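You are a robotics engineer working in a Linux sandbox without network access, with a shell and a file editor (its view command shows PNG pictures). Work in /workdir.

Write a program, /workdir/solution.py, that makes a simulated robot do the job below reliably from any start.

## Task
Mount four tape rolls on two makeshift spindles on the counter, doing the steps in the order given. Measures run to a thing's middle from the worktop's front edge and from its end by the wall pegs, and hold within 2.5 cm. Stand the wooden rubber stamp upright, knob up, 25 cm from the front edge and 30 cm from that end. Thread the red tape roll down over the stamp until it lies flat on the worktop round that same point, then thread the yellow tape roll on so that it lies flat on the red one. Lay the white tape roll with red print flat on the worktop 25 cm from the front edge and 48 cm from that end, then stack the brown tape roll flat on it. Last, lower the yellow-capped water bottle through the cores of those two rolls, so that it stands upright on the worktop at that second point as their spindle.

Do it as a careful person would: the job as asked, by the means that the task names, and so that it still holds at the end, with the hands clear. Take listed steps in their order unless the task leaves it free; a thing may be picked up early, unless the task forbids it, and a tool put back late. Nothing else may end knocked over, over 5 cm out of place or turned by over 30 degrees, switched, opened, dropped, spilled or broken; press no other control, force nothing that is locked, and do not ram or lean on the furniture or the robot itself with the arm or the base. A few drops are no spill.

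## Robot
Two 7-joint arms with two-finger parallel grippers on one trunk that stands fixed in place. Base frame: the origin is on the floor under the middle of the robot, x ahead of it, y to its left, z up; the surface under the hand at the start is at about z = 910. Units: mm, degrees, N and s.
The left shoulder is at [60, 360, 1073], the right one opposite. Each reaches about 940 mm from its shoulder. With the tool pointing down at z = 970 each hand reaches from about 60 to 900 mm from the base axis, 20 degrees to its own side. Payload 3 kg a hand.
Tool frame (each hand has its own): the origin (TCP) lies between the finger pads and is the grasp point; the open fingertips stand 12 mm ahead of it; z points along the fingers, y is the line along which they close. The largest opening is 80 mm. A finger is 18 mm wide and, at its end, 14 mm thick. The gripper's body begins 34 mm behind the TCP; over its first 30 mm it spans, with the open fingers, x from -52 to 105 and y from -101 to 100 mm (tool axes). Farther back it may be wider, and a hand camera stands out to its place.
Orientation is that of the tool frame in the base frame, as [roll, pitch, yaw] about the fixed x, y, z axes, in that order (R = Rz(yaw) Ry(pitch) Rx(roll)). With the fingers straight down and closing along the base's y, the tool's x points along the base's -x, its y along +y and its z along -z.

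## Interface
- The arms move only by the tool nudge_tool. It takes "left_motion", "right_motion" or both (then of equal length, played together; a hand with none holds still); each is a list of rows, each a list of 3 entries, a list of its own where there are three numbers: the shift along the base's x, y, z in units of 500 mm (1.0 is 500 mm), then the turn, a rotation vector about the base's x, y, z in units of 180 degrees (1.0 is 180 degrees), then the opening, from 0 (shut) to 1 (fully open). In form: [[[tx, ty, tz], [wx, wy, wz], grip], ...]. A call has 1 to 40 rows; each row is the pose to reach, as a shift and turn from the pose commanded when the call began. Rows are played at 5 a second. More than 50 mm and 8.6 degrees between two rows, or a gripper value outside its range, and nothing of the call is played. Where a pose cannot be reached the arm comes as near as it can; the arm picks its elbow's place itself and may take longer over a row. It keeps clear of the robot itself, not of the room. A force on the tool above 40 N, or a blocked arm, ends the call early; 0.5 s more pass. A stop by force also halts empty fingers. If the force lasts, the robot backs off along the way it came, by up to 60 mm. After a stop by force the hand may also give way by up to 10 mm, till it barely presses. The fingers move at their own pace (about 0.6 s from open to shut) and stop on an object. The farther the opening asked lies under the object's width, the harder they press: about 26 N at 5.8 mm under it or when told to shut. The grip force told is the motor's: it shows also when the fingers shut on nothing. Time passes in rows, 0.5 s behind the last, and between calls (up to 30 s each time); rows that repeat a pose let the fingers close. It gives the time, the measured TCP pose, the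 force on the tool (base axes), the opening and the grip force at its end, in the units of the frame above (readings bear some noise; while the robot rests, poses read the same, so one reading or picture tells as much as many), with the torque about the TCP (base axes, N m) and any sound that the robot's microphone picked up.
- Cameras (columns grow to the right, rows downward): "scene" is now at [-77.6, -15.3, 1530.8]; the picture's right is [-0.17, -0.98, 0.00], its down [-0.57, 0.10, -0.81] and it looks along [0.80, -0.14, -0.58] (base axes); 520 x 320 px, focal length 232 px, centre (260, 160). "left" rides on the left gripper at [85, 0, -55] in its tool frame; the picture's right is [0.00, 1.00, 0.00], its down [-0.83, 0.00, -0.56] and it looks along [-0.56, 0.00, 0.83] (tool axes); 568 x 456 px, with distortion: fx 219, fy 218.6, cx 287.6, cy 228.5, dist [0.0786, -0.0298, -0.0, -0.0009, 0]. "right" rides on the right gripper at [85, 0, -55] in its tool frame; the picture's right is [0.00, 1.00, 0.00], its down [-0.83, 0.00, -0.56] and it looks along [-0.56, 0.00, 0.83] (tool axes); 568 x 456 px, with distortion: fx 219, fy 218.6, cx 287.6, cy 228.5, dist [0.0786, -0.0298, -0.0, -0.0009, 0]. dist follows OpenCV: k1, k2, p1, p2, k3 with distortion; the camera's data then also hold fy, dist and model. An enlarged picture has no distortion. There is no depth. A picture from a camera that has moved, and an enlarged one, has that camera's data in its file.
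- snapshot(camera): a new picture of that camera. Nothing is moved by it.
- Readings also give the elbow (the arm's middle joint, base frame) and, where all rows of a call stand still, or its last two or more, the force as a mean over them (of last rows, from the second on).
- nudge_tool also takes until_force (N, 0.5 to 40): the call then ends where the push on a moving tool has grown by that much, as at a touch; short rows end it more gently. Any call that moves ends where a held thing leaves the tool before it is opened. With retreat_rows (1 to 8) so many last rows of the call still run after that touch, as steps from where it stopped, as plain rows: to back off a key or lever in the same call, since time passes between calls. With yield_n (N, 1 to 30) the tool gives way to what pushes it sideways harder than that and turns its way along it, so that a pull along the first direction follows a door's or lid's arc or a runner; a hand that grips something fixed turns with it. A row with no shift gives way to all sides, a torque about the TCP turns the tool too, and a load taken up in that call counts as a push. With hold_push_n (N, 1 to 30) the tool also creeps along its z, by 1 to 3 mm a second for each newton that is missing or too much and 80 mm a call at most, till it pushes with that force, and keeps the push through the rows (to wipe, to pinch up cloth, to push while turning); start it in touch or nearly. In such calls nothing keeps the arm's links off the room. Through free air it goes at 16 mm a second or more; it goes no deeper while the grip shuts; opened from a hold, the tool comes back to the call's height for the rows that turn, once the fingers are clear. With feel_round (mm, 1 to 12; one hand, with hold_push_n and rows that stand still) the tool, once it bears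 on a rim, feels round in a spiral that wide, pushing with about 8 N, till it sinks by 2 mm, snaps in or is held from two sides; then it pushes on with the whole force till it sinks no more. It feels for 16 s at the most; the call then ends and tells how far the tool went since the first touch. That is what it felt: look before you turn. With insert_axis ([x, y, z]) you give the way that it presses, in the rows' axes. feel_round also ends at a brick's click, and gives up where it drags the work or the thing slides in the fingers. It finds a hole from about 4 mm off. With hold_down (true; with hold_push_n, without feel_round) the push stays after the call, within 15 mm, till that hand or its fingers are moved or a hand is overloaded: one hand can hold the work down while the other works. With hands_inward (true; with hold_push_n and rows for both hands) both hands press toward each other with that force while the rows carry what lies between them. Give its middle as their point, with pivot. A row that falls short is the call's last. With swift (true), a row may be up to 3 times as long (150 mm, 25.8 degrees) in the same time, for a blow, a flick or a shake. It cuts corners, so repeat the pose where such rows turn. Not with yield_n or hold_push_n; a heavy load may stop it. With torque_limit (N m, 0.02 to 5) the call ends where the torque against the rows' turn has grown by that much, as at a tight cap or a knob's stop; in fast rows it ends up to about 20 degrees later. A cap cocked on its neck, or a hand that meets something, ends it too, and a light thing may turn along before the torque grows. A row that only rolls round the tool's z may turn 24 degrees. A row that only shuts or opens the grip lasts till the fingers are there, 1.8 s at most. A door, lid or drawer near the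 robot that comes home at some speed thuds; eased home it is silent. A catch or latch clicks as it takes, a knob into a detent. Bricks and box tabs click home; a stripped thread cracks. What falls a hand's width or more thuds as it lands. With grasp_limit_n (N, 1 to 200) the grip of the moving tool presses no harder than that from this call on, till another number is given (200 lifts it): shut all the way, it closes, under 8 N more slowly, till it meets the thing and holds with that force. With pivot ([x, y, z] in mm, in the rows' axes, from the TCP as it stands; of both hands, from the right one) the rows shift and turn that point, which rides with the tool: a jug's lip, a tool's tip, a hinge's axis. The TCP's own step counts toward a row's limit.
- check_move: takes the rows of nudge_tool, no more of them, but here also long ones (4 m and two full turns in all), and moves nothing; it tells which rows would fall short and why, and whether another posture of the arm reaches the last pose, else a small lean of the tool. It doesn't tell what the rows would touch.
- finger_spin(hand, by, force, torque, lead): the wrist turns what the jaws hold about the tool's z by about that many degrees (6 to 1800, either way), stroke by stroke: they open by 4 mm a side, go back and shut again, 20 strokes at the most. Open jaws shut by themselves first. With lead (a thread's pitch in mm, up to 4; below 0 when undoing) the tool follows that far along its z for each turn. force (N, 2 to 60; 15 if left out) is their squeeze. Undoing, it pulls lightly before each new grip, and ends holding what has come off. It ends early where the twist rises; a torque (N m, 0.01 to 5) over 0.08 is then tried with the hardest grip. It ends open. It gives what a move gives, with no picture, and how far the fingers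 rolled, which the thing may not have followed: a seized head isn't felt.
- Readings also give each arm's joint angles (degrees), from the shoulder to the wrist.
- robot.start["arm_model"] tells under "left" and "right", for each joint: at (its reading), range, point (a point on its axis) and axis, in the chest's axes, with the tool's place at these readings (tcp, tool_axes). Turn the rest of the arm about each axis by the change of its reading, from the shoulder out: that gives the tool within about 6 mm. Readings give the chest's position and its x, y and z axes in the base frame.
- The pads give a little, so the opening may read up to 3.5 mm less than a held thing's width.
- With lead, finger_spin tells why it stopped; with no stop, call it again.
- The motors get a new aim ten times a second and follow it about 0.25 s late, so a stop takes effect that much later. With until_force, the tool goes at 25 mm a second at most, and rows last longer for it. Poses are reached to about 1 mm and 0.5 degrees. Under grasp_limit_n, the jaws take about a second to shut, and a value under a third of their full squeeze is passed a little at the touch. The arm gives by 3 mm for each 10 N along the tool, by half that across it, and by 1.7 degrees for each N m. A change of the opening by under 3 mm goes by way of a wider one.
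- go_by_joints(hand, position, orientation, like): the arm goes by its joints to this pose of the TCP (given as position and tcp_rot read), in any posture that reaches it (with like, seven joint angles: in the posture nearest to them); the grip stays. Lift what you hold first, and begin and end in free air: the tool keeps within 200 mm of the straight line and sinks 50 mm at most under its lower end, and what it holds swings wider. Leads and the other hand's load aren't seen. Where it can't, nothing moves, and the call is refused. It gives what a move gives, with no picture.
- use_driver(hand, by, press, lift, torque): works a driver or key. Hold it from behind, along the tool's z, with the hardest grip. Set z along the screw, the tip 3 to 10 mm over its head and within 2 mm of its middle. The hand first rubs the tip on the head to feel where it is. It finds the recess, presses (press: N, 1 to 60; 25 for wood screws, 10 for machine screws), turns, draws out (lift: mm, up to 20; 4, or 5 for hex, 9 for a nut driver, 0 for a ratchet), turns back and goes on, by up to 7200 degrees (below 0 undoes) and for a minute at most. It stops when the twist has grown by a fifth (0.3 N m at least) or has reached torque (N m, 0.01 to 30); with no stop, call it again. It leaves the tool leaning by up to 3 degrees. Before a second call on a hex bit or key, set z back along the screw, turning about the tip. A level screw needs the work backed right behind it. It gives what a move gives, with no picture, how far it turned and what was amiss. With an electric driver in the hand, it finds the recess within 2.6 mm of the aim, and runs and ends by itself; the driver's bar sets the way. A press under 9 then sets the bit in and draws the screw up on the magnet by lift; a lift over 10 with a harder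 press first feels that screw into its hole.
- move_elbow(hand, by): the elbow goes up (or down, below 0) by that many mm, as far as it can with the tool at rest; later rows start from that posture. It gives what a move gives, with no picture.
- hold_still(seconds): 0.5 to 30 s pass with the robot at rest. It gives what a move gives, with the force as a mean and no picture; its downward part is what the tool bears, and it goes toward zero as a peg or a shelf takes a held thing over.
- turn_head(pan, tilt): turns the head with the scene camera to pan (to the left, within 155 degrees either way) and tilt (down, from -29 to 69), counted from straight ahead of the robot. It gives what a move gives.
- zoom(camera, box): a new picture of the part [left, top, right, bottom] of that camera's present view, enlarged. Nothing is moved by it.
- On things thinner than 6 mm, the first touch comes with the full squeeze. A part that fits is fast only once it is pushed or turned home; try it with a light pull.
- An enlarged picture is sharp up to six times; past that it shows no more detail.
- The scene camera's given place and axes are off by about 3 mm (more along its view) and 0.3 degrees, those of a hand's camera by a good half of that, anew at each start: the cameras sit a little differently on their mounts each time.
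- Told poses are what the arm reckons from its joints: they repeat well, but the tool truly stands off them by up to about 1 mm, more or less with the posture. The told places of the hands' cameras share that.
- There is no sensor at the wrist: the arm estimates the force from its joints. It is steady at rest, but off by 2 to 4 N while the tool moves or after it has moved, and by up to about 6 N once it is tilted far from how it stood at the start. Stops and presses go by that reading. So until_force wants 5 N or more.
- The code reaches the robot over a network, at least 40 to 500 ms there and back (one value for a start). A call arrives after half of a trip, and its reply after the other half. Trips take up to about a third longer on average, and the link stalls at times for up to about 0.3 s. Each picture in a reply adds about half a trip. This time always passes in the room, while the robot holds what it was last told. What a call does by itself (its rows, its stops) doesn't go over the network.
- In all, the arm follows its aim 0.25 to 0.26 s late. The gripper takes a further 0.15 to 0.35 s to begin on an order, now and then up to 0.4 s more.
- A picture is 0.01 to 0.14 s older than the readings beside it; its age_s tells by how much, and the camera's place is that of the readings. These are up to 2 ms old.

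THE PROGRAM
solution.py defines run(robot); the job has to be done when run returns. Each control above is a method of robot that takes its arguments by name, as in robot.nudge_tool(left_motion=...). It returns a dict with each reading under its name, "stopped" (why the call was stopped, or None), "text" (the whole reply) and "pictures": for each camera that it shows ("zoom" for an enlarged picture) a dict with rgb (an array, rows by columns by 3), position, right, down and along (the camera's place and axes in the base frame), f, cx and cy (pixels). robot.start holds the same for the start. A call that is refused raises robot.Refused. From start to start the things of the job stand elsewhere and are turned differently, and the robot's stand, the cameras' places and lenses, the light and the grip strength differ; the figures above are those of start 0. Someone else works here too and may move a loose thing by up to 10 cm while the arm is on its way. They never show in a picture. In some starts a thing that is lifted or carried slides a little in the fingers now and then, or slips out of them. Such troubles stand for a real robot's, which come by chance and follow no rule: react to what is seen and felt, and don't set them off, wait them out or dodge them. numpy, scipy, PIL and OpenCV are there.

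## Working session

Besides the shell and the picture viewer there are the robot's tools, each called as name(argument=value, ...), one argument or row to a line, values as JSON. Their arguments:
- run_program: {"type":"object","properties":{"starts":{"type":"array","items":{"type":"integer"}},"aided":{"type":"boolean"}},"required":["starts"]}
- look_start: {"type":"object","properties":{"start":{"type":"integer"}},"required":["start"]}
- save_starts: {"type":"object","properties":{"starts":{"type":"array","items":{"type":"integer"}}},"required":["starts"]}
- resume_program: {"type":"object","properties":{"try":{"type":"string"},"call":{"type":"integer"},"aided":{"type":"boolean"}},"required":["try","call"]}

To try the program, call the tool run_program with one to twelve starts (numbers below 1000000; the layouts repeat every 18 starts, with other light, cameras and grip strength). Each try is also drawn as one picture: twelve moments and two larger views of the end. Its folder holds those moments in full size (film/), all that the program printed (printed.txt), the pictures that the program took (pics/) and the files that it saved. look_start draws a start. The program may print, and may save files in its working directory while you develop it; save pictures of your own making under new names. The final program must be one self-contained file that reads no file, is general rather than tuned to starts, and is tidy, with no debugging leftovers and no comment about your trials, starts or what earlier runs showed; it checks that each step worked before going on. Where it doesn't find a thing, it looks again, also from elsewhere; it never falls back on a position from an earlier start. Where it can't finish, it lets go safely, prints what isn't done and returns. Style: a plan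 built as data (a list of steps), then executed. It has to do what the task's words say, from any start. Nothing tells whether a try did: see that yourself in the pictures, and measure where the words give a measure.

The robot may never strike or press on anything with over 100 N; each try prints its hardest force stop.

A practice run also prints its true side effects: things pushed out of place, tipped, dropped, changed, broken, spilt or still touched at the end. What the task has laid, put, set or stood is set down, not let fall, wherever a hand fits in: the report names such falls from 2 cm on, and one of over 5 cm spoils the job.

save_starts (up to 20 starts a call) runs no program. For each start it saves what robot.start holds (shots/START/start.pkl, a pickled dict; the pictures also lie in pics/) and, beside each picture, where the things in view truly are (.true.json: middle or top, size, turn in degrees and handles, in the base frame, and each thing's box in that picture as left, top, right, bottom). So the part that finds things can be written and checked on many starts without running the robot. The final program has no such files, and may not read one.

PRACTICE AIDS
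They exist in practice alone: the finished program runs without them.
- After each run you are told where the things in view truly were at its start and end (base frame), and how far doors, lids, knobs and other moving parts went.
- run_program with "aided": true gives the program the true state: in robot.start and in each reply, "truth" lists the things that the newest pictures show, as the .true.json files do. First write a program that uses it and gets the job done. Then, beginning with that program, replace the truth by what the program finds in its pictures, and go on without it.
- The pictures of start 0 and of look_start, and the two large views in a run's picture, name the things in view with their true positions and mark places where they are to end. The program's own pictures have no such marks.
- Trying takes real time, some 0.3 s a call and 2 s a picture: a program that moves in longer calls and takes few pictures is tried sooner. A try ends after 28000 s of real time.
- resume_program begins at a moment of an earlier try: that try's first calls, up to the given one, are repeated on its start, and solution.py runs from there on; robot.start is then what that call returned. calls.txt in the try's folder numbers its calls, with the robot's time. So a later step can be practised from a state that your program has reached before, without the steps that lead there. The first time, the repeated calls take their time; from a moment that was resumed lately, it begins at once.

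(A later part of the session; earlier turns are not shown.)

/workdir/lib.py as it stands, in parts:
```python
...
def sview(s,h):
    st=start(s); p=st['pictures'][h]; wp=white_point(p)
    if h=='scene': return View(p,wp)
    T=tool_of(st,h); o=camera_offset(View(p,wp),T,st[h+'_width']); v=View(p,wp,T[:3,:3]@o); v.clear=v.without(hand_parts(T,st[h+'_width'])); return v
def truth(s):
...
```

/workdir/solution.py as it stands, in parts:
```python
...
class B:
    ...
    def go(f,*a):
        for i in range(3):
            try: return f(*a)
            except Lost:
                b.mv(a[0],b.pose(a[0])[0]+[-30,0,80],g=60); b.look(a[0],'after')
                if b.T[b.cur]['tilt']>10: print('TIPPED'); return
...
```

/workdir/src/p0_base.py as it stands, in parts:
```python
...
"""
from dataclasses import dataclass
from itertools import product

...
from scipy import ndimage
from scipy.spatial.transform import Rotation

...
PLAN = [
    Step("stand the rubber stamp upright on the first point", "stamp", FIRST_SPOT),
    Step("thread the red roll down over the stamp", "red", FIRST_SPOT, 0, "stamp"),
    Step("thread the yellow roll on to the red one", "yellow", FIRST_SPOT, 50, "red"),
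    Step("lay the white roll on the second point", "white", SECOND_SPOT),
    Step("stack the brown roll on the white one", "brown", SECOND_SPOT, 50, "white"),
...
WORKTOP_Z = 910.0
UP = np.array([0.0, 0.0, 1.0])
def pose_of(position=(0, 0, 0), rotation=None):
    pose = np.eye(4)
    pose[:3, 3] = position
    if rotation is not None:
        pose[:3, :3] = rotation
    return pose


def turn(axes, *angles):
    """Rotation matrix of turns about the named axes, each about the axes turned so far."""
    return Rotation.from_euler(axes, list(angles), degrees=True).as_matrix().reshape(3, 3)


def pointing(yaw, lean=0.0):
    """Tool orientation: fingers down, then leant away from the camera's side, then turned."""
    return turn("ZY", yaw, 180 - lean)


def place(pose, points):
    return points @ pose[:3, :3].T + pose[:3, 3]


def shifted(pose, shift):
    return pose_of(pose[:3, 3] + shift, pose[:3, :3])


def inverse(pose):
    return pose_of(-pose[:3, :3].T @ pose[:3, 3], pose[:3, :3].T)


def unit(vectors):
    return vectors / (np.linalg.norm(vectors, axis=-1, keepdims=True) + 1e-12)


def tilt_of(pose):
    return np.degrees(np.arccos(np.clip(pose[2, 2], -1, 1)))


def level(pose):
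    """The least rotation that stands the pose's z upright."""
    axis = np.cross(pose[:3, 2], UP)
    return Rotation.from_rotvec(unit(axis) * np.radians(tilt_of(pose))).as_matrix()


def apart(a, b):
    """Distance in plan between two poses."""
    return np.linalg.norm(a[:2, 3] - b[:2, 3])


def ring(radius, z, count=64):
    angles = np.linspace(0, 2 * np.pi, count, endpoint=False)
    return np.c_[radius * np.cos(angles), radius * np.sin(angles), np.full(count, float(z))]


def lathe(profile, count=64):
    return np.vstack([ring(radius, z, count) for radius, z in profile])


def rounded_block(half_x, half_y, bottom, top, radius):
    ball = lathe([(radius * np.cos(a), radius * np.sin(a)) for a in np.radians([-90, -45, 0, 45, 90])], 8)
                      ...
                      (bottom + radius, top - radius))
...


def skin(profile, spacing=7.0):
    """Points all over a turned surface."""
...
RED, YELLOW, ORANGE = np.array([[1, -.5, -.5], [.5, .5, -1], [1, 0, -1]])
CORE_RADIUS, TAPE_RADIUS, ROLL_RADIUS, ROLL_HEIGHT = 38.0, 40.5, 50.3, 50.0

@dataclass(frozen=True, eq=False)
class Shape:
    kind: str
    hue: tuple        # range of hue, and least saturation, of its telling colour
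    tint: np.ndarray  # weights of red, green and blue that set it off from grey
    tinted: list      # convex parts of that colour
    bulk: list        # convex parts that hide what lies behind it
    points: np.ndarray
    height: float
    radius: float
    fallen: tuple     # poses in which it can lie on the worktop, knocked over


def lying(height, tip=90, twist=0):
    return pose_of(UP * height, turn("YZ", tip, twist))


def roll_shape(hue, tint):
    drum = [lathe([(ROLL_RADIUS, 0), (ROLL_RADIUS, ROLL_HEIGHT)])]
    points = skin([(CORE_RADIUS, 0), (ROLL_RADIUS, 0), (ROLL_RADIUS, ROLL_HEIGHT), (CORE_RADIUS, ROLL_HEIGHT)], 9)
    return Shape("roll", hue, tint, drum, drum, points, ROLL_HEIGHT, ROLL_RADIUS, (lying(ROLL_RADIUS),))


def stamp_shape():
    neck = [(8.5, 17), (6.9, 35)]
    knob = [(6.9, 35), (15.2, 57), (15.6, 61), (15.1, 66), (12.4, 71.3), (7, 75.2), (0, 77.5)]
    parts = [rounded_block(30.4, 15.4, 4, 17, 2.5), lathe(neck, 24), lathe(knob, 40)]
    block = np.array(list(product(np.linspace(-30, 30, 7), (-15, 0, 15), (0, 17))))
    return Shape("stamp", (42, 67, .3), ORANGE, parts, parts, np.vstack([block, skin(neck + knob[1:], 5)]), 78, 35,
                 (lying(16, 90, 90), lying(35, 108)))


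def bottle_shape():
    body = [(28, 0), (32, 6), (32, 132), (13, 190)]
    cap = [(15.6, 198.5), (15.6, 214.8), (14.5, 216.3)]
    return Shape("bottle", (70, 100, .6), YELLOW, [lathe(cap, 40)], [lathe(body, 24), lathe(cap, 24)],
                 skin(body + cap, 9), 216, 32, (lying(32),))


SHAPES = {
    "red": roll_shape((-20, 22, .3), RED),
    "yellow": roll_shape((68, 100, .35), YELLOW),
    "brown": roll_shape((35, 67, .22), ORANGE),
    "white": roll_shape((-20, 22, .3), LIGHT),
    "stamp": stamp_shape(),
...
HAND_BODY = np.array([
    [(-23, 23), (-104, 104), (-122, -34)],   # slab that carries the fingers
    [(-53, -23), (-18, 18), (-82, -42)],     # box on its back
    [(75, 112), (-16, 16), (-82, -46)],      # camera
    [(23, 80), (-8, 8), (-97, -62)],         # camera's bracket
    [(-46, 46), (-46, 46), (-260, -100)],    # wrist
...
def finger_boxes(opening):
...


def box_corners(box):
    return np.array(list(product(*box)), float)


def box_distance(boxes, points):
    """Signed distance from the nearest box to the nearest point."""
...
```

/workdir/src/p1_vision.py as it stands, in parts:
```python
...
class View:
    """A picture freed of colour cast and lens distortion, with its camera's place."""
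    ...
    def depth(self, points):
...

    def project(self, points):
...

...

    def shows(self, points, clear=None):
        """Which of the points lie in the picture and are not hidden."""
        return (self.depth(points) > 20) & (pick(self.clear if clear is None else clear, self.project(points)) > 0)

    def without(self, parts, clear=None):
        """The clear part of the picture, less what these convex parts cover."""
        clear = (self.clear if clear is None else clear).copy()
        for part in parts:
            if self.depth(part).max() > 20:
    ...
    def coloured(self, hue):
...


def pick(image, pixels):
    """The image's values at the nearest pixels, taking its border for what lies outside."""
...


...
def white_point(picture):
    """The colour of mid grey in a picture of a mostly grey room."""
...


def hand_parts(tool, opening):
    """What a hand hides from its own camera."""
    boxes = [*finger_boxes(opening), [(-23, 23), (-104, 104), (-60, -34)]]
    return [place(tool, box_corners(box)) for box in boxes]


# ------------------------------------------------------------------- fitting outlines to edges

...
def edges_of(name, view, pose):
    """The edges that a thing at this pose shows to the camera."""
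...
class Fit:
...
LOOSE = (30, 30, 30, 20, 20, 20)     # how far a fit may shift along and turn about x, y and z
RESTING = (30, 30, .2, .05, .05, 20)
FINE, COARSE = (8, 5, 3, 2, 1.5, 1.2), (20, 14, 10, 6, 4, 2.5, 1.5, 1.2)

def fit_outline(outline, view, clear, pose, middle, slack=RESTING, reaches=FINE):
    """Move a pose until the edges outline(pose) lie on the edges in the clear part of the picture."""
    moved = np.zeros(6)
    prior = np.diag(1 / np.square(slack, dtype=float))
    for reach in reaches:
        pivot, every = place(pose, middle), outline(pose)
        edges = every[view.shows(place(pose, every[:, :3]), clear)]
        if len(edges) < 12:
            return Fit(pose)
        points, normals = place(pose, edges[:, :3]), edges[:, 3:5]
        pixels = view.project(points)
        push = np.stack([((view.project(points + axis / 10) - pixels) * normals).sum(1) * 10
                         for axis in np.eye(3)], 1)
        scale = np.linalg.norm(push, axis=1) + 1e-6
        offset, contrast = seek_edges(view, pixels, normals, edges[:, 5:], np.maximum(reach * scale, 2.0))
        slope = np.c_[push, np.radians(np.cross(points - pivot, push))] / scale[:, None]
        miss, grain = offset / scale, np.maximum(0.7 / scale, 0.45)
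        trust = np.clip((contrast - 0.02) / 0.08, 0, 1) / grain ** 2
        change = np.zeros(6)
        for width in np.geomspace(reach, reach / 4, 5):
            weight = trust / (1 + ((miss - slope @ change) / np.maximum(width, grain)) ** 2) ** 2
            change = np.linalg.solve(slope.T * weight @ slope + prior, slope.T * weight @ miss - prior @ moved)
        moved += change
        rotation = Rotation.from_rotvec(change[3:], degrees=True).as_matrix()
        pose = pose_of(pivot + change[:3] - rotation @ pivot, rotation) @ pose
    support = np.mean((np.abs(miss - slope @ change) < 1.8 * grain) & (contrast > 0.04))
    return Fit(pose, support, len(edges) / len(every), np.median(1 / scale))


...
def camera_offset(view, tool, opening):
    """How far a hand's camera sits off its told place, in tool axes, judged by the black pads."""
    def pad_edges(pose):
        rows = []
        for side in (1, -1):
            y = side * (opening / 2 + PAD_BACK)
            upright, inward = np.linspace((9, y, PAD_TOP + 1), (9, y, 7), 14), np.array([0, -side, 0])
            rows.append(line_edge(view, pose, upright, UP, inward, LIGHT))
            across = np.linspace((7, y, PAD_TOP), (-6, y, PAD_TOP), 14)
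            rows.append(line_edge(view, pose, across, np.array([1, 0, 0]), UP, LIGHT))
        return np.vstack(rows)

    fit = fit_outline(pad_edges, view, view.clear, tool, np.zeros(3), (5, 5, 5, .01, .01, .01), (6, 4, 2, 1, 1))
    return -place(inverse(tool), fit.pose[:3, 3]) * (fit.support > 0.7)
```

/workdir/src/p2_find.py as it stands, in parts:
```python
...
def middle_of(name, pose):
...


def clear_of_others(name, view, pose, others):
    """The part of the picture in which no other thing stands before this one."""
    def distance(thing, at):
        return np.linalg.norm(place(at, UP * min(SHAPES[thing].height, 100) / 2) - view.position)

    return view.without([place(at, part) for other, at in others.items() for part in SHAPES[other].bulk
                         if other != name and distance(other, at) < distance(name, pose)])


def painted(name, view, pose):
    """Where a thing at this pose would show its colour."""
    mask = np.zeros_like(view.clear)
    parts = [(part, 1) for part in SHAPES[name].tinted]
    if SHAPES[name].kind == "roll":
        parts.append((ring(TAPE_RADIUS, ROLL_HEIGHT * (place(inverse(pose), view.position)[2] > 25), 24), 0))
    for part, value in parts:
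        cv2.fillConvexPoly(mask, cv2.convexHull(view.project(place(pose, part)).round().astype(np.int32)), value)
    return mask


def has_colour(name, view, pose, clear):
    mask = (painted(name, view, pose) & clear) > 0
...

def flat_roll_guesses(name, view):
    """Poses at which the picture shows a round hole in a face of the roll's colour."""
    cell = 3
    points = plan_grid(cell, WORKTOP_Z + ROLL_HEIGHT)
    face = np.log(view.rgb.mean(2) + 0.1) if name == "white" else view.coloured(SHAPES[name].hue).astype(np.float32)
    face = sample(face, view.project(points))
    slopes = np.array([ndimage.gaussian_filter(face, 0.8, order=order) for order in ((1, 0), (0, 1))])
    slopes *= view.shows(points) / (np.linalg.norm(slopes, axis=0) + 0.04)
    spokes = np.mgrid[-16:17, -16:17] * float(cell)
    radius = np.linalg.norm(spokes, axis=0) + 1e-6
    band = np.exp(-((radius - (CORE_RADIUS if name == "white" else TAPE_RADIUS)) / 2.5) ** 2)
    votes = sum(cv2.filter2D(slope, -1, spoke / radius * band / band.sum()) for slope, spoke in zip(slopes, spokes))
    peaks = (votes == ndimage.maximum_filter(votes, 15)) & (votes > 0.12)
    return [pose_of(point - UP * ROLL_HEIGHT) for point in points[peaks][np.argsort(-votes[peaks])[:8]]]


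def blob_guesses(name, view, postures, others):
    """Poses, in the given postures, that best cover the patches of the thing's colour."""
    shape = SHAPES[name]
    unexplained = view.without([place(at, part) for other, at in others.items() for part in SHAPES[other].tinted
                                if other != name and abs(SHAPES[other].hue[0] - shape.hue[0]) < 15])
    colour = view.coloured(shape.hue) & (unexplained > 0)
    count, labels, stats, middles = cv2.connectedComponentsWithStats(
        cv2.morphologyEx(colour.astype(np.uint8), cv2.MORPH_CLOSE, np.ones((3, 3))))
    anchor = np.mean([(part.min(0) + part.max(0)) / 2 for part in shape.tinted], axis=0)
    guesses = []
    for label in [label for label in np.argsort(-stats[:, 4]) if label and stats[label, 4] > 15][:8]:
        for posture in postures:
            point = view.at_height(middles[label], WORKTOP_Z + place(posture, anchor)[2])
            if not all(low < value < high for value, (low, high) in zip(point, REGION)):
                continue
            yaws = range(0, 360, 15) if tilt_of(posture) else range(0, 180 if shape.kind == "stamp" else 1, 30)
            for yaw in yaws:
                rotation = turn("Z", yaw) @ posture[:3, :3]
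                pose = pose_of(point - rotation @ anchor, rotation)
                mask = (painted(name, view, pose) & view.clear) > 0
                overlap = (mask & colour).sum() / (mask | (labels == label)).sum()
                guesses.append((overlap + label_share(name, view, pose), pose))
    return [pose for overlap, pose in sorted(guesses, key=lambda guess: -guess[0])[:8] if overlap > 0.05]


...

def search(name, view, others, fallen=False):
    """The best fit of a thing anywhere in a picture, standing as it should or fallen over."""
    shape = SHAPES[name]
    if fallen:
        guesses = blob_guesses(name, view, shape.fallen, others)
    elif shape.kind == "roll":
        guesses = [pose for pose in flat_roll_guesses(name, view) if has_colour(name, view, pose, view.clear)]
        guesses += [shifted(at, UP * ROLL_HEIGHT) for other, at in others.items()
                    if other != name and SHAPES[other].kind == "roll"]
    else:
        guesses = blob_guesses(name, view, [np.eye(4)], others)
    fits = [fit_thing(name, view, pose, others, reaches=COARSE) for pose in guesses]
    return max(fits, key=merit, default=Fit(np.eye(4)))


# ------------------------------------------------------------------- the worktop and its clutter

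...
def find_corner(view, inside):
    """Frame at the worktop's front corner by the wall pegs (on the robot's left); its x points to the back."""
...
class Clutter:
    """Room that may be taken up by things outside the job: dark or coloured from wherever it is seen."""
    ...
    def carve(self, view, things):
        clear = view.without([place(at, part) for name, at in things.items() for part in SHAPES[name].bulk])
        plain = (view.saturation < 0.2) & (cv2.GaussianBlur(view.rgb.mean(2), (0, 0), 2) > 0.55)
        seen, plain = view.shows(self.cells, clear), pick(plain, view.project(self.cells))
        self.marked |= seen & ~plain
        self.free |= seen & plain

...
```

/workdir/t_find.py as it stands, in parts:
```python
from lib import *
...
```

```bash
cd /workdir && python3 - <<'E'
s=open('src/p0_base.py').read()
a=s.index('@dataclass(frozen=True, eq=False)'); b=s.index('SHAPES = {')
s=s[:a]+'''@dataclass(frozen=True, eq=False)
class Shape:
    kind: str
    hue: tuple          # range of hue, and least saturation, of its telling colour
    tint: np.ndarray    # weights of red, green and blue that set it off from grey
    tinted: list        # convex parts of that colour
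    spots: np.ndarray   # points that show that colour
    points: np.ndarray  # points all over it
    profile: list       # its outer radius at rising heights
    bore: float
    fallen: list        # poses in which it can lie on the worktop, knocked over

    @property
    def height(self):
        return self.profile[-1][1]

    @property
    def radius(self):
        return max(radius for radius, _ in self.profile)

    def contains(self, points, margin):
        radii, heights = np.transpose(self.profile)
        radius, z = np.hypot(points[..., 0], points[..., 1]), points[..., 2]
        return (0 < z) & (z < self.height) & (self.bore - margin < radius) & (radius < np.interp(z, heights, radii) + margin)


def lying(height, tip=90, twist=0):
    return pose_of(UP * height, turn("YZ", tip, twist))


def roll_shape(hue, tint):
    side = [(ROLL_RADIUS, 0), (ROLL_RADIUS, ROLL_HEIGHT)]
    spots = lathe([(45.5, 0), (ROLL_RADIUS, 8), (ROLL_RADIUS, 25), (ROLL_RADIUS, 42), (45.5, ROLL_HEIGHT)], 36)
    points = skin([(CORE_RADIUS, 0), *side, (CORE_RADIUS, ROLL_HEIGHT)], 11)
    return Shape("roll", hue, tint, [lathe(side)], spots, points, side, CORE_RADIUS, [lying(ROLL_RADIUS)])


def stamp_shape():
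    neck = [(8.5, 17), (6.9, 35)]
    knob = [(6.9, 35), (15.2, 57), (15.6, 61), (15.1, 66), (12.4, 71.3), (7, 75.2), (0, 77.5)]
    parts = [rounded_block(30.4, 15.4, 4, 17, 2.5), lathe(neck, 24), lathe(knob, 40)]
    block = np.array(list(product(np.linspace(-30, 30, 7), (-15, 0, 15), (0, 17))))
    return Shape("stamp", (42, 67, .3), ORANGE, parts, lathe([(10, 17), (5, 45), (10, 60), (6, 70)], 10),
                 np.vstack([block, skin(neck + knob[1:], 6)]), [(34, 0), (34, 16.9), *neck, *knob[1:]], 0,
                 [lying(16, 90, 90), lying(29.5, 104)])


def bottle_shape():
    body = [(28, 0), (32, 6), (32, 132), (13, 190)]
    cap = [(15.6, 198.5), (15.6, 214.8), (14.5, 216.3)]
    return Shape("bottle", (70, 100, .5), YELLOW, [lathe(cap, 40)], lathe([(9, 206), (9, 212)], 12),
                 skin(body + cap, 11), body + cap, 0, [lying(32)])


'''+s[b:]
s=s.replace('''def box_corners''','''def hand_boxes(opening):
    return np.vstack([HAND_BODY, finger_boxes(opening)])


def box_corners''')
open('src/p0_base.py','w').write(s)

s=open('src/p1_vision.py').read()
s=s.replace('''    def shows(self, points, clear=None):
        """Which of the points lie in the picture and are not hidden."""
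        return (self.depth(points) > 20) & (pick(self.clear if clear is None else clear, self.project(points)) > 0)

    def without(self, parts, clear=None):
        """The clear part of the picture, less what these convex parts cover."""
        clear = (self.clear if clear is None else clear).copy()
''','''    def shows(self, points, things=None):
        """Which of the points lie in the clear part of the picture and behind none of the things."""
        seen = (self.depth(points) > 20) & (pick(self.clear, self.project(points)) > 0)
        for name, pose in (things or {}).items():
            local, eye = (place(inverse(pose), each) for each in (points, self.position))
            rays = local[:, None] + np.arange(5, 260, 5)[:, None] * unit(eye - local)[:, None]
            seen &= ~SHAPES[name].contains(rays, 2.0).any(1)
        return seen

    def without(self, parts):
        """The clear part of the picture, less what these convex parts cover."""
        clear = self.clear.copy()
''')
s=s.replace('''def fit_outline(outline, view, clear, pose, middle, slack=RESTING, reaches=FINE):
    """Move a pose until the edges outline(pose) lie on the edges in the clear part of the picture."""''','''def fit_outline(outline, view, others, pose, middle, slack, reaches):
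    """Move a pose until the edges outline(pose) lie on the picture's, where the other things let them show."""''')
s=s.replace("every[:, :3]), clear)]","every[:, :3]), others)]").replace("fit_outline(pad_edges, view, view.clear, tool","fit_outline(pad_edges, view, {}, tool")
a=s.index('def hand_parts'); b=s.index('# ------------------------------------------------------------------- fitting')
s=s[:a]+s[b:]
open('src/p1_vision.py','w').write(s)

s=open('src/p2_find.py').read()
a=s.index('def clear_of_others'); b=s.index('def flat_roll_guesses')
s=s[:a]+'''def in_line(name, view, pose, things):
    """The other things that stand near the line of sight to this one."""
    sight = unit(middle_of(name, pose) - view.position)
    return {other: at for other, at in things.items() if other != name and
            np.linalg.norm(np.cross(middle_of(other, at) - view.position, sight))
            < 50 + (SHAPES[name].height + SHAPES[other].height) / 2 + SHAPES[other].radius}


def has_colour(name, view, pose, others):
    shape, eye = SHAPES[name], place(inverse(pose), view.position)
    spots = shape.spots
    if shape.kind == "roll":
        on_side = (spots[:, 2] > 0) & (spots[:, 2] < ROLL_HEIGHT)
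        normals = unit(np.where(on_side[:, None], spots * [1, 1, 0], (spots - ROLL_HEIGHT / 2) * UP))
        spots = spots[(unit(eye - spots) * normals).sum(1) > 0.15]
    spots = place(pose, spots)
    pixels = view.project(spots[view.shows(spots, others)])
    colour = view.saturation < 0.22 if name == "white" else view.coloured(shape.hue)
    return len(pixels) > 5 and pick(colour, pixels).mean() > 0.4


def fit_thing(name, view, pose, things, slack=RESTING, reaches=FINE):
    """The thing near this pose. The fit has no support if the colour there is not the thing's."""
    others = in_line(name, view, pose, things)
    fit = fit_outline(lambda at: edges_of(name, view, at), view, others, pose, UP * SHAPES[name].height / 2,
                      slack, reaches)
    if not has_colour(name, view, fit.pose, others):
        fit.support = 0.0
    return fit


def convincing(fit, seen=0.25):
    return fit.support > 0.58 and fit.seen > seen


def merit(fit):
    return fit.support * min(fit.seen, 0.6) ** 0.5


def settle(name, view, pose, things):
    """The thing near this pose: resting as the pose has it or, if that fits much worse, any way up."""
    fit = fit_thing(name, view, pose, things)
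    if fit.support < 0.8 and fit.seen > 0.3:
        loose = fit_thing(name, view, pose, things, LOOSE, COARSE)
        seat = WORKTOP_Z + ROLL_HEIGHT * max(round((loose.pose[2, 3] - WORKTOP_Z) / ROLL_HEIGHT), 0)
        if tilt_of(loose.pose) < 10:
            upright = pose_of([*loose.pose[:2, 3], seat], level(loose.pose) @ loose.pose[:3, :3])
            fit = max(fit, fit_thing(name, view, upright, things), key=merit)
        if loose.support > max(fit.support + 0.15, 0.72) and loose.seen > 0.3:
            fit = loose
    return fit


'''+s[b:]
s=s.replace('''def blob_guesses''','''def painted(name, view, pose):
    """Where in the picture a thing at this pose would show its colour."""
    mask = np.zeros_like(view.clear)
    parts = [(part, 1) for part in SHAPES[name].tinted]
    if SHAPES[name].kind == "roll":
        parts.append((ring(TAPE_RADIUS, ROLL_HEIGHT * (place(inverse(pose), view.position)[2] > 25), 24), 0))
    for part, value in parts:
        cv2.fillConvexPoly(mask, cv2.convexHull(view.project(place(pose, part)).round().astype(np.int32)), value)
    return (mask & view.clear) > 0


def blob_guesses''').replace("mask = (painted(name, view, pose) & view.clear) > 0","mask = painted(name, view, pose)")
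a=s.index('def search'); b=s.index('# ------------------------------------------------------------------- the worktop')
s=s[:a]+'''def search(name, view, things, fallen=False):
    """The best fit of a thing anywhere in a picture, standing as it should or fallen over."""
    shape = SHAPES[name]
    others = {other: at for other, at in things.items() if other != name}
    if fallen:
        guesses = blob_guesses(name, view, shape.fallen, others)
    elif shape.kind == "roll":
        stacked = [shifted(at, UP * ROLL_HEIGHT) for other, at in others.items() if SHAPES[other].kind == "roll"]
        guesses = [pose for pose in flat_roll_guesses(name, view) + stacked if has_colour(name, view, pose, {})]
    else:
        guesses = blob_guesses(name, view, [np.eye(4)], others)
    fits = sorted((fit_thing(name, view, pose, others, reaches=COARSE) for pose in guesses), key=merit)
    return max((settle(name, view, fit.pose, others) for fit in fits[-2:]), key=merit, default=Fit(np.eye(4)))


'''+s[b:]
s=s.replace('''        clear = view.without([place(at, part) for name, at in things.items() for part in SHAPES[name].bulk])
''','''        pixels = view.project(self.cells)
        clear = view.without([place(at, SHAPES[name].points * 1.1) for name, at in things.items()])
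''').replace('''        seen, plain = view.shows(self.cells, clear), pick(plain, view.project(self.cells))
''','''        seen, plain = view.shows(self.cells) & (pick(clear, pixels) > 0), pick(plain, pixels)
''')
open('src/p2_find.py','w').write(s)
E
cat > src/p3_arms.py <<'E'
# ------------------------------------------------------------------------------------ the arms

SHOULDERS = {"left": np.array([60, 360, 1073.0]), "right": np.array([60, -360, 1073.0])}
OUTWARD = {"left": 1, "right": -1}
TOOL_LENGTH, WRIST_OFFSET, WRIST_RADIUS, ARM_REACH = 207, 88, 70, 713
FULLY_OPEN = 80.0


class Trouble(Exception):
    """Something did not go as planned."""


def wrist_of(side, tool):
    flange = tool[:3, 3] - TOOL_LENGTH * tool[:3, 2]
    out = flange - SHOULDERS[side]
    return flange - WRIST_OFFSET * unit(out - (out @ tool[:3, 2]) * tool[:3, 2])


def spare_reach(side, tool):
    return ARM_REACH - np.linalg.norm(wrist_of(side, tool) - SHOULDERS[side])


def last_joint(side, tool):
    """The angle that the joint which rolls the hand takes at this pose."""
    x, y, _ = place(inverse(tool), wrist_of(side, tool))
    return (OUTWARD[side] * np.degrees(np.arctan2(y, x)) + 225) % 360 - 225


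def yaw_of(side, tool):
    """The tool's turn about the vertical, counted the way that the last joint can go."""
    x, y, _ = tool[:3, 3] - SHOULDERS[side]
    middle = np.degrees(np.arctan2(y, x)) - 45 * OUTWARD[side]
    return (np.degrees(np.arctan2(-tool[0, 1], tool[1, 1])) - middle + 180) % 360 - 180 + middle


def blend(side, start, goal):
    """The straight way between two poses, as a function of the share gone; its length; and its turn."""
    first, last = yaw_of(side, start), yaw_of(side, goal)
    base = turn("Z", -first) @ start[:3, :3]
    tip = Rotation.from_matrix(turn("Z", -last) @ goal[:3, :3] @ base.T).as_rotvec()
    shift = goal[:3, 3] - start[:3, 3]

    def pose_at(share):
        rotation = turn("Z", first + share * (last - first)) @ Rotation.from_rotvec(share * tip).as_matrix() @ base
        return pose_of(start[:3, 3] + share * shift, rotation)

    return pose_at, np.linalg.norm(shift), abs(last - first) + np.degrees(np.linalg.norm(tip))


def backed(tool, distance):
    return shifted(tool, -distance * tool[:3, 2])


@dataclass
class Load:
    name: str
    grip: "Grip"
    seat: np.ndarray    # its pose in the tool frame
    origin: np.ndarray  # where it was picked up


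class Hand:
    """One arm with its gripper and camera."""

    def __init__(self, robot, side):
        self.robot, self.side = robot, side
        self.opening, self.load = FULLY_OPEN, None
        self.read(robot.start)
        picture = robot.start["pictures"][side]
        self.white = white_point(picture)
        self.camera_offset = camera_offset(View(picture, self.white), self.tool, self.width)

    def read(self, reply):
        rotation = Rotation.from_euler("xyz", reply[f"{self.side}_tcp_rot"], degrees=True).as_matrix()
        self.tool = pose_of(reply[f"{self.side}_position"], rotation)
        self.width, self.elbow = reply[f"{self.side}_width"], np.array(reply[f"{self.side}_elbow"])

    def look(self, other):
        """A new picture, with the fingers and the other arm marked as being in the way."""
        picture = self.robot.snapshot(camera=self.side)["pictures"][self.side]
        view = View(picture, self.white, self.tool[:3, :3] @ self.camera_offset)
        own = [*finger_boxes(self.width), [(-23, 23), (-104, 104), (-60, -34)]]
        forearm = [joint + lathe([(50, -50), (75, 0), (50, 50)], 8)
                   for joint in (other.elbow, wrist_of(other.side, other.tool))]
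        parts = [place(other.tool, box_corners(box)) for box in hand_boxes(other.width)] + [np.vstack(forearm)]
        view.clear = view.without([place(self.tool, box_corners(box)) for box in own]
                                  + [part for part in parts if view.depth(part).min() > 20])
        return view

    def play(self, poses, **options):
        """Go through the poses, five a second. Gives the reason for an early stop, if any."""
        rows = [[list((pose[:3, 3] - self.tool[:3, 3]) / 500),
                 list(Rotation.from_matrix(pose[:3, :3] @ self.tool[:3, :3].T).as_rotvec() / np.pi),
                 self.opening / FULLY_OPEN] for pose in poses]
        try:
            reply = self.robot.nudge_tool(**{f"{self.side}_motion": rows}, **options)
        except self.robot.Refused as refusal:
            raise Trouble(f"a move was refused ({refusal})") from refusal
        self.read(reply)
        return reply["stopped"]

    def set_opening(self, opening):
        self.opening = opening
        self.play([self.tool] * 3)

    def holds(self):
        return self.width > max(self.opening + 0.8, 5)

    def move(self, goal, step=30, guard=None):
        """Go straight to the goal, `step` mm a row. With a guard (N), stop at a touch and give False."""
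        for _ in range(6):
            pose_at, length, angle = blend(self.side, self.tool, goal)
            share = min(1, 37 * step / (length + 1e-9), 150 / (angle + 1e-9))
            count = int(share * max(length / step, angle / 5.4)) + 2
            eased = share * (1 - np.cos(np.pi * np.arange(1, count + 1) / count)) / 2
            stopped = self.play(map(pose_at, eased), **({"until_force": guard} if guard else {}))
            if self.load and not self.holds():
                name, self.load = self.load.name, None
                raise Trouble(f"the {name} slipped from the fingers")
            if stopped and guard and "force" in stopped:
                return False
            if stopped and "left the tool" not in stopped:
                raise Trouble(f"the {self.side} arm was {stopped}")
            if not stopped and share == 1:
                break
        if np.linalg.norm(goal[:3, 3] - self.tool[:3, 3]) > 12:
            raise Trouble(f"the {self.side} arm fell short of its aim")
        return True


E
cat > src/p4_plan.py <<'E'
# ---------------------------------------------------------------------- choosing grips and ways

HOVER = 70  # how far back from a grip the hand takes its close look


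@dataclass(frozen=True)
class Grip:
    at: tuple       # the TCP in the thing's frame
    lean: float
    opening: float  # on the way in
    squeeze: float  # the opening asked while holding
    release: float  # on the way out
    cost: float = 0

    def tool(self, pose, angle):
        return pose @ pose_of(rotation=turn("Z", angle)) @ pose_of(self.at, pointing(0, self.lean))


def grips_for(name, pose, on_stamp):
    """Ways to hold a thing. A roll is taken by its wall, and high up if the hand must clear the stamp's knob."""
    kind, fallen = SHAPES[name].kind, tilt_of(pose) > 45
    if kind == "roll":
        return [Grip((0, side * 43.7, 48 if on_stamp else 36), lean, 34, 0, 20)
                for side in (1, -1) for lean in ((45, -45) if fallen else (0,))]
    if kind == "stamp" and fallen:
        return [Grip((3 * np.sign(lean), 0, 56), lean, 60, 26, 60) for lean in (40, 45, -45)]
    if kind == "stamp":
        return [Grip((0, 0, 50), lean, 60, 26, 60, abs(lean - 10) / 2) for lean in (10, 0, 20, 30)]
    return [Grip((0, 0, 203), lean, 70, 0, 70, abs(lean - 50) / 4) for lean in (50, 40, 30, 60)]


def gap_to(points, side, tool, opening, load=None):
    """Least distance from the hand, its wrist and its load to the points."""
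    points = points[np.linalg.norm(points - (tool[:3, 3] - 60 * tool[:3, 2]), axis=1) < 300]
    if not len(points):
        return np.inf
    local = place(inverse(tool), points)
    gap = min(box_distance(hand_boxes(opening), local),
              np.linalg.norm(points - wrist_of(side, tool), axis=1).min() - WRIST_RADIUS)
    if load:
        shape, (x, y, z) = SHAPES[load.name], place(inverse(load.seat), local).T
        over = np.array([np.hypot(x, y) - shape.radius, abs(z - shape.height / 2) - shape.height / 2])
        gap = min(gap, (np.linalg.norm(np.maximum(over, 0), axis=0) + np.minimum(over.max(0), 0)).min())
    return gap


@dataclass
class Room:
    """What a hand has to keep clear of."""
    things: np.ndarray
    clutter: np.ndarray

    def cost(self, side, tool, opening, load=None, margin=20):
        """What speaks against a hand at this pose: infinite if it is out of reach or strikes something."""
        reach, joint = spare_reach(side, tool), last_joint(side, tool)
        lowest = (tool[2, 3] + (hand_boxes(opening) * tool[2, :3, None]).min(2).sum(1)).min()
        if reach < 3 or not -200 < joint < 108 or tool[2, 2] > -0.45 or lowest < WORKTOP_Z + 1:
            return np.inf
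        gap = gap_to(self.things, side, tool, opening, load)
        if gap < 1.5:
            return np.inf
        return (4 * max(margin - gap, 0) + 1.5 * max(12 - gap_to(self.clutter, side, tool, opening, load), 0)
                + max(20 - reach, 0) + (abs(joint + 15) / 45) ** 2)

    def best(self, side, tools, opening, shifts):
        """The cheapest of some tool poses, each judged at shifts(tool) as well, and its cost."""
        ranked = sorted(((self.cost(side, tool, opening), index) for index, tool in enumerate(tools)))
        best = (np.inf, None)
        for cost, index in ranked:
            if cost >= best[0]:
                break
            cost = max(cost, *(self.cost(side, pose, opening) for pose in shifts(tools[index])))
            best = min(best, (cost, tools[index]), key=lambda each: each[0])
        return best

    def way_cost(self, side, way, opening, load, bound):
        """The worst cost along a way; it is not followed farther once that passes the bound."""
        worst = 0
        for start, goal in zip(way, way[1:]):
            pose_at, length, angle = blend(side, start, goal)
            for share in np.linspace(0, 1, int(length / 22 + angle / 12) + 2)[1:]:
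                worst = max(worst, self.cost(side, pose_at(share), opening, load))
                if worst >= bound:
                    return np.inf
        return worst

    def route(self, hand, goal):
        """Poses by which the hand gets to the goal. A load is kept as low as it can be."""
        def via(share, aside, z):
            pose = pose_at(share)
            pose[:3, 3] = [*(pose[:2, 3] + aside), z]
            for _ in range(8):
                inward = unit((SHOULDERS[hand.side] - pose[:3, 3]) * [1, 1, 0])
                pose = shifted(pose, inward * max(12 - spare_reach(hand.side, pose), 0))
            return pose

        def effort(way):
            points = np.array([pose[:3, 3] for pose in way])
            heights = (points[1:, 2] + points[:-1, 2]) / 2 - points[:, 2].min()
            return np.linalg.norm(np.diff(points, axis=0), axis=1) @ (1 + heights / (150 if hand.load else 1500)) / 20

        pose_at = blend(hand.side, hand.tool, goal)[0]
        ways = [[hand.tool, goal]]
        for rise, aside in product((0, 30, 70, 120, 180), ((0, 0), (-90, 0), (-180, 0), (0, 120), (0, -120))):
            z = min(max(hand.tool[2, 3], goal[2, 3]) + rise, 1330)
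            first, last = via(0, (0, 0), z), via(1, (0, 0), z)
            ways += [[hand.tool, via(share, aside, z), goal] for share in (0, 0.35, 0.65, 1)]
            ways += [[hand.tool, first, via(0.5, aside, z), last, goal], [hand.tool, via(0, aside, z), via(1, aside, z), goal]]
        floor = self.cost(hand.side, goal, hand.opening, hand.load)
        least, chosen = np.inf, None
        for base, way in sorted(((effort(way) + len(way), way) for way in ways), key=lambda each: each[0]):
            if base + floor >= least:
                break
            cost = base + self.way_cost(hand.side, way, hand.opening, hand.load, least - base)
            if cost < least:
                least, chosen = cost, way
        if chosen is None:
            raise Trouble(f"the {hand.side} hand has no free way")
        return chosen[1:]


E
cat > src/p5_job.py <<'E'
# ------------------------------------------------------------------------- what is known so far


@dataclass
class Sighting:
    pose: np.ndarray
    error: float = 99.0  # about how far off the pose may be
    side: str = None     # the hand that saw it


class Scene:
    """The worktop and the things on it, as last seen."""

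    def __init__(self):
        self.known, self.corner, self.clutter = {}, None, np.zeros((0, 3))

    @property
    def poses(self):
        return {name: sighting.pose for name, sighting in self.known.items()}

    def accept(self, name, fit, side):
        """Take a fit over unless it only agrees with a sharper one."""
        error, old = 1.5 * fit.grain / np.sqrt(fit.seen), self.known.get(name)
        if old is None or error < 1.4 * old.error or moved(name, old.pose, fit.pose) > 3 * error + old.error:
            self.known[name] = Sighting(fit.pose, error, side)

    def track(self, name, view, side):
        """Look for a thing where it was last seen. Gives None if that place is not in view."""
        if name not in self.known:
            return False
        fit = settle(name, view, self.known[name].pose, self.poses)
        if convincing(fit):
            self.accept(name, fit, side)
            return True
        return False if fit.seen > 0.5 else None

    def find(self, name, views):
        """Look for a thing all over some pictures, each paired with the side of its hand."""
        for fallen in (False, True):
            fits = [(search(name, view, self.poses, fallen), side) for view, side in views]
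            fits = [(fit, side) for fit, side in fits if convincing(fit, 0.4) and self.is_possible(name, fit.pose)]
            if fits:
                self.known.pop(name, None)
                self.accept(name, *max(fits, key=lambda each: merit(each[0]) / each[0].grain ** 0.3))
                return True
        return False

    def is_possible(self, name, pose):
        """Whether a thing could be there: neither sunk in the worktop, nor afloat, nor inside another."""
        points = place(pose, SHAPES[name].points)
        sunk = [SHAPES[other].contains(place(inverse(at), points), -3).mean()
                for other, at in self.poses.items() if other != name and self.known[other].error < 99]
        return WORKTOP_Z - 8 < points[:, 2].min() < WORKTOP_Z + 110 and max(sunk, default=0) < 0.1

    def watch(self, view, side, names):
        """Bring the named things up to date from one picture. Gives those that are gone from their places."""
        return [name for name in names if self.track(name, view, side) is False and not self.find(name, [(view, side)])]

    def spot(self, step):
        front, end = step.spot
        return pose_of(place(self.corner, np.array([front, -end, step.height])))

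    def goal(self, step):
        """Where the step's thing is to go: on the spot, but centred on what it goes over or into."""
        goal = self.spot(step)
        if step.centre_on:
            goal[:2, 3] = self.known[step.centre_on].pose[:2, 3]
        return goal

    def is_done(self, step):
        if self.corner is None or not {step.thing, step.centre_on or step.thing} <= self.known.keys():
            return False
        pose, goal = self.known[step.thing].pose, self.goal(step)
        return (apart(pose, self.spot(step)) < (18 if step.centre_on else 10) and tilt_of(pose) < 4
                and apart(pose, goal) < (5 if step.thing == "brown" else 10) and abs(pose[2, 3] - goal[2, 3]) < 6)

    def overlapping(self, name, pose):
        """The other things that stand within a thing's footprint at this pose."""
        middle = middle_of(name, pose)[:2]
        return [other for other, at in self.poses.items() if other != name and
                np.linalg.norm(place(at, SHAPES[other].points)[:, :2] - middle, axis=1).min() < SHAPES[name].radius + 8]

    def headroom(self, name, pose):
        """How far a thing has to rise from this pose before it can go sideways."""
        tops = [place(self.poses[other], SHAPES[other].points)[:, 2].max() for other in self.overlapping(name, pose)]
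        return max([32] + [top + 14 - place(pose, SHAPES[name].points)[:, 2].min() for top in tops])

    def room(self, without=()):
        points = [place(at, SHAPES[name].points) for name, at in self.poses.items() if name not in without]
        return Room(np.vstack([np.zeros((0, 3)), *points]), self.clutter)

    def free_spots(self, name, near):
        """Clear places on the worktop, away from both spindles, the nearest first."""
        room, radius = self.room([name]), SHAPES[name].radius
        taken = cKDTree(np.vstack([room.things, room.clutter, np.zeros((1, 3))])[:, :2])
        spots = [pose_of(place(self.corner, np.array([front, -end, 0.0])))
                 for front, end in product(range(80, 330, 25), range(80, 760, 25))]
        spots = [spot for spot in spots if taken.query(spot[:2, 3])[0] > radius + 35
                 and min(apart(spot, self.spot(step)) for step in PLAN) > radius + 95]
        return sorted(spots, key=lambda spot: apart(spot, near))


def moved(name, before, after):
    axis = np.outer([0, SHAPES[name].height], UP)
    return np.linalg.norm(place(before, axis) - place(after, axis), axis=1).max()


# ------------------------------------------------------------------------------------- the work

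PARKED = {"left": pose_of((500, 370, 1200), pointing(-35)), "right": pose_of((500, -420, 1200), pointing(35))}
LOOKOUTS = [
    ("left", pose_of((610, 190, 1190), pointing(0, -20))),
    ("left", PARKED["left"]),
    ("right", pose_of((540, -170, 1230), pointing(0, 5))),
    ("right", pose_of((640, -380, 1190), pointing(0, -5))),
    ("right", PARKED["right"]),
]
SPARE_LOOKOUTS = [
    ("left", pose_of((540, 260, 1250), pointing(0, -25))),
    ("left", pose_of((660, 60, 1190), pointing(-20, -5))),
    ("right", pose_of((600, -100, 1200), pointing(0, -25))),
    ("right", pose_of((680, -250, 1200), pointing(25, 0))),
    ("right", pose_of((560, -450, 1220), pointing(-10, -15))),
]


@dataclass
class Choice:
    cost: float
    hand: Hand
    grip: Grip
    tool: np.ndarray


class Worker:
    def __init__(self, robot):
        self.hands = {side: Hand(robot, side) for side in SHOULDERS}
        self.scene = Scene()

    def other(self, hand):
        return self.hands["right" if hand.side == "left" else "left"]

    def look(self, hand):
        return hand.look(self.other(hand))

    def travel(self, hand, goal):
        room = self.scene.room([hand.load.name] if hand.load else [])
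        for pose in room.route(hand, goal):
            hand.move(pose, step=24 if hand.load else 30)

    def park(self, hand):
        if np.linalg.norm(hand.tool - PARKED[hand.side]) > 5:
            self.travel(hand, PARKED[hand.side])
        if hand.opening != FULLY_OPEN:
            hand.set_opening(FULLY_OPEN)

    # Looking

    def survey(self):
        """Find the worktop's corner, all the things and the clutter, from more places if need be."""
        scene, views = self.scene, []
        for hand in self.hands.values():
            if hand.tool[2, 3] < WORKTOP_Z + 230:
                self.park(hand)
        for lookouts in (LOOKOUTS, SPARE_LOOKOUTS):
            for side, pose in lookouts:
                hand = self.hands[side]
                if views:
                    self.park(self.other(hand))
                hand.opening = FULLY_OPEN
                self.travel(hand, pose)
                views.append((self.look(hand), side))
            missing = [name for name in SHAPES if not self.update(name, views)]
            if scene.corner is None:
                scene.corner = self.locate_corner(views)
            if not missing and scene.corner is not None:
                clutter = Clutter(scene.corner)
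                for view, _ in views:
                    clutter.carve(view, scene.poses)
                scene.clutter = clutter.points()
                return
        for name in missing:
            scene.known.pop(name, None)
        if scene.corner is None:
            raise Trouble("the worktop's corner is not to be seen")

    def update(self, name, views):
        """Whether the thing is seen, at its old place or a new one, or else is hidden at its old place."""
        results = [self.scene.track(name, view, side) for view, side in views]
        return True in results or False not in results or self.scene.find(name, views)

    def locate_corner(self, views):
        seeds = sorted((pose[:3, 3] for pose in self.scene.poses.values()), key=lambda point: point[0] - point[1])
        corners = (find_corner(view, np.r_[seed[:2], WORKTOP_Z]) for view, side in views if side == "left"
                   for seed in seeds[:2])
        return next((corner for corner in corners if corner is not None), None)

    def hover(self, name, choose):
        """Bring a hand over the grip that choose() gives, till a close look finds the thing under it."""
        for _ in range(5):
            if name not in self.scene.known:
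                raise Trouble(f"the {name} is not to be seen")
            before, choice = self.scene.known[name].pose, choose()
            hand = choice.hand
            self.park(self.other(hand))
            hand.opening = choice.grip.opening
            self.travel(hand, backed(choice.tool, HOVER))
            view = self.look(hand)
            self.scene.known[name].error = 99.0
            if not (self.scene.track(name, view, hand.side) or self.scene.find(name, [(view, hand.side)])):
                self.survey()
                continue
            self.scene.watch(view, hand.side, [other for other in self.scene.known if other != name])
            after = self.scene.known[name].pose
            if moved(name, before, after) < 8:
                if tilt_of(before) + tilt_of(after) < 2:
                    choice.tool = shifted(choice.tool, after[:3, 3] - before[:3, 3])
                else:
                    choice.tool = after @ inverse(before) @ choice.tool
                return choice
        raise Trouble(f"the {name} does not stay where it was seen")

    def inspect(self, name, hand):
        """Take a close look at a thing with this hand."""
        self.hover(name, lambda: self.choose_grip(name, None, [hand]))

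    def feel_load(self, hand):
        """See how the load sits in the fingers now."""
        load, view = hand.load, self.look(hand)
        fits = [fit_thing(load.name, view, hand.tool @ load.seat, {}, LOOSE, reaches) for reaches in (FINE, COARSE)]
        fit = max(fits, key=merit)
        if convincing(fit):
            load.seat = inverse(hand.tool) @ fit.pose
        self.scene.known[load.name] = Sighting(hand.tool @ load.seat)
        return view

    # Choosing

    def choose_placing(self, name, side, seat, opening, goal, now=None):
        """The cheapest tool pose that has a thing, sitting so in the hand, upright at the goal; and its cost."""
        room = self.scene.room([name, *self.scene.overlapping(name, goal)])
        rise = UP * self.scene.headroom(name, goal)
        tools = [goal @ pose_of(rotation=turn("Z", angle)) @ inverse(seat) for angle in range(0, 360, 10)]
        return room.best(side, tools, opening, lambda tool: (shifted(tool, rise), backed(tool, HOVER)))

    def choose_grip(self, name, goal, hands=None):
        """The best hand, grip and tool pose to take a thing with and bring it to the goal, if there is one."""
        scene, pose = self.scene, self.scene.known[name].pose
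        near = scene.overlapping(name, pose)
        on_stamp = name == "red" or "stamp" in near and pose[2, 3] < WORKTOP_Z + 25
        room = scene.room([name, *(other for other in near if apart(pose, scene.poses[other]) < 12 or goal is None)])
        rise = UP * scene.headroom(name, pose)
        level_at = np.degrees(np.arctan2(pose[2, 1], pose[2, 0]))
        choices = []
        for hand, grip in product(hands or self.hands.values(), grips_for(name, pose, on_stamp)):
            tools = [grip.tool(pose, level_at + angle) for angle in range(0, 360, 10)]
            cost, tool = room.best(hand.side, [tool for tool in tools if abs(tool[2, 1]) < 0.15], grip.opening,
                                   lambda tool: (shifted(tool, rise), backed(tool, HOVER)))
            if goal is not None and cost < np.inf:
                cost += self.choose_placing(name, hand.side, inverse(tool) @ pose, grip.release, goal)[0]
            if cost < np.inf:
                stretch = np.linalg.norm(tool[:3, 3] - SHOULDERS[hand.side]) / 30
                choices.append(Choice(cost + grip.cost + stretch, hand, grip, tool))
        if not choices:
            raise Trouble(f"no hand can get at the {name}")
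        return min(choices, key=lambda choice: choice.cost)

    # Handling

    def pick_up(self, name, choice):
        hand, pose = choice.hand, self.scene.known[name].pose
        if not (hand.move(backed(choice.tool, HOVER - 15)) and hand.move(choice.tool, step=10, guard=8)):
            raise Trouble(f"the fingers met something on the way to the {name}")
        hand.set_opening(choice.grip.squeeze)
        if not hand.holds():
            raise Trouble(f"the fingers missed the {name}")
        hand.load = Load(name, choice.grip, inverse(hand.tool) @ pose, pose)
        rise = self.scene.headroom(name, pose)
        if not hand.move(shifted(hand.tool, UP * rise), step=12, guard=20 if rise > 40 else None):
            raise Trouble(f"the {name} is caught on something")
        self.feel_load(hand)

    def aim(self, hand, tool, goal):
        """The pose nearest to this tool pose that has the load upright at the goal."""
        rotation = level(tool @ hand.load.seat) @ tool[:3, :3]
        return pose_of(goal[:3, 3] - rotation @ hand.load.seat[:3, 3], rotation)

    def bring_over(self, hand, goal):
        """Carry the load until it hangs over the goal; gives the picture taken there."""
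        load = hand.load
        _, tool = self.choose_placing(load.name, hand.side, load.seat, load.grip.release, goal)
        if tool is None:
            raise Trouble(f"the hand has no room to set the {load.name} down")
        self.travel(hand, shifted(tool, UP * self.scene.headroom(load.name, goal)))
        return self.feel_load(hand)

    def lower(self, hand, goal):
        """Let the load down until it rests at the goal. If it rests on something too soon, lift it again."""
        load = hand.load
        tool = self.aim(hand, hand.tool, goal)
        above = shifted(tool, UP * self.scene.headroom(load.name, goal))
        hand.move(above, step=10)
        if hand.move(shifted(tool, UP * 10), step=10, guard=7):
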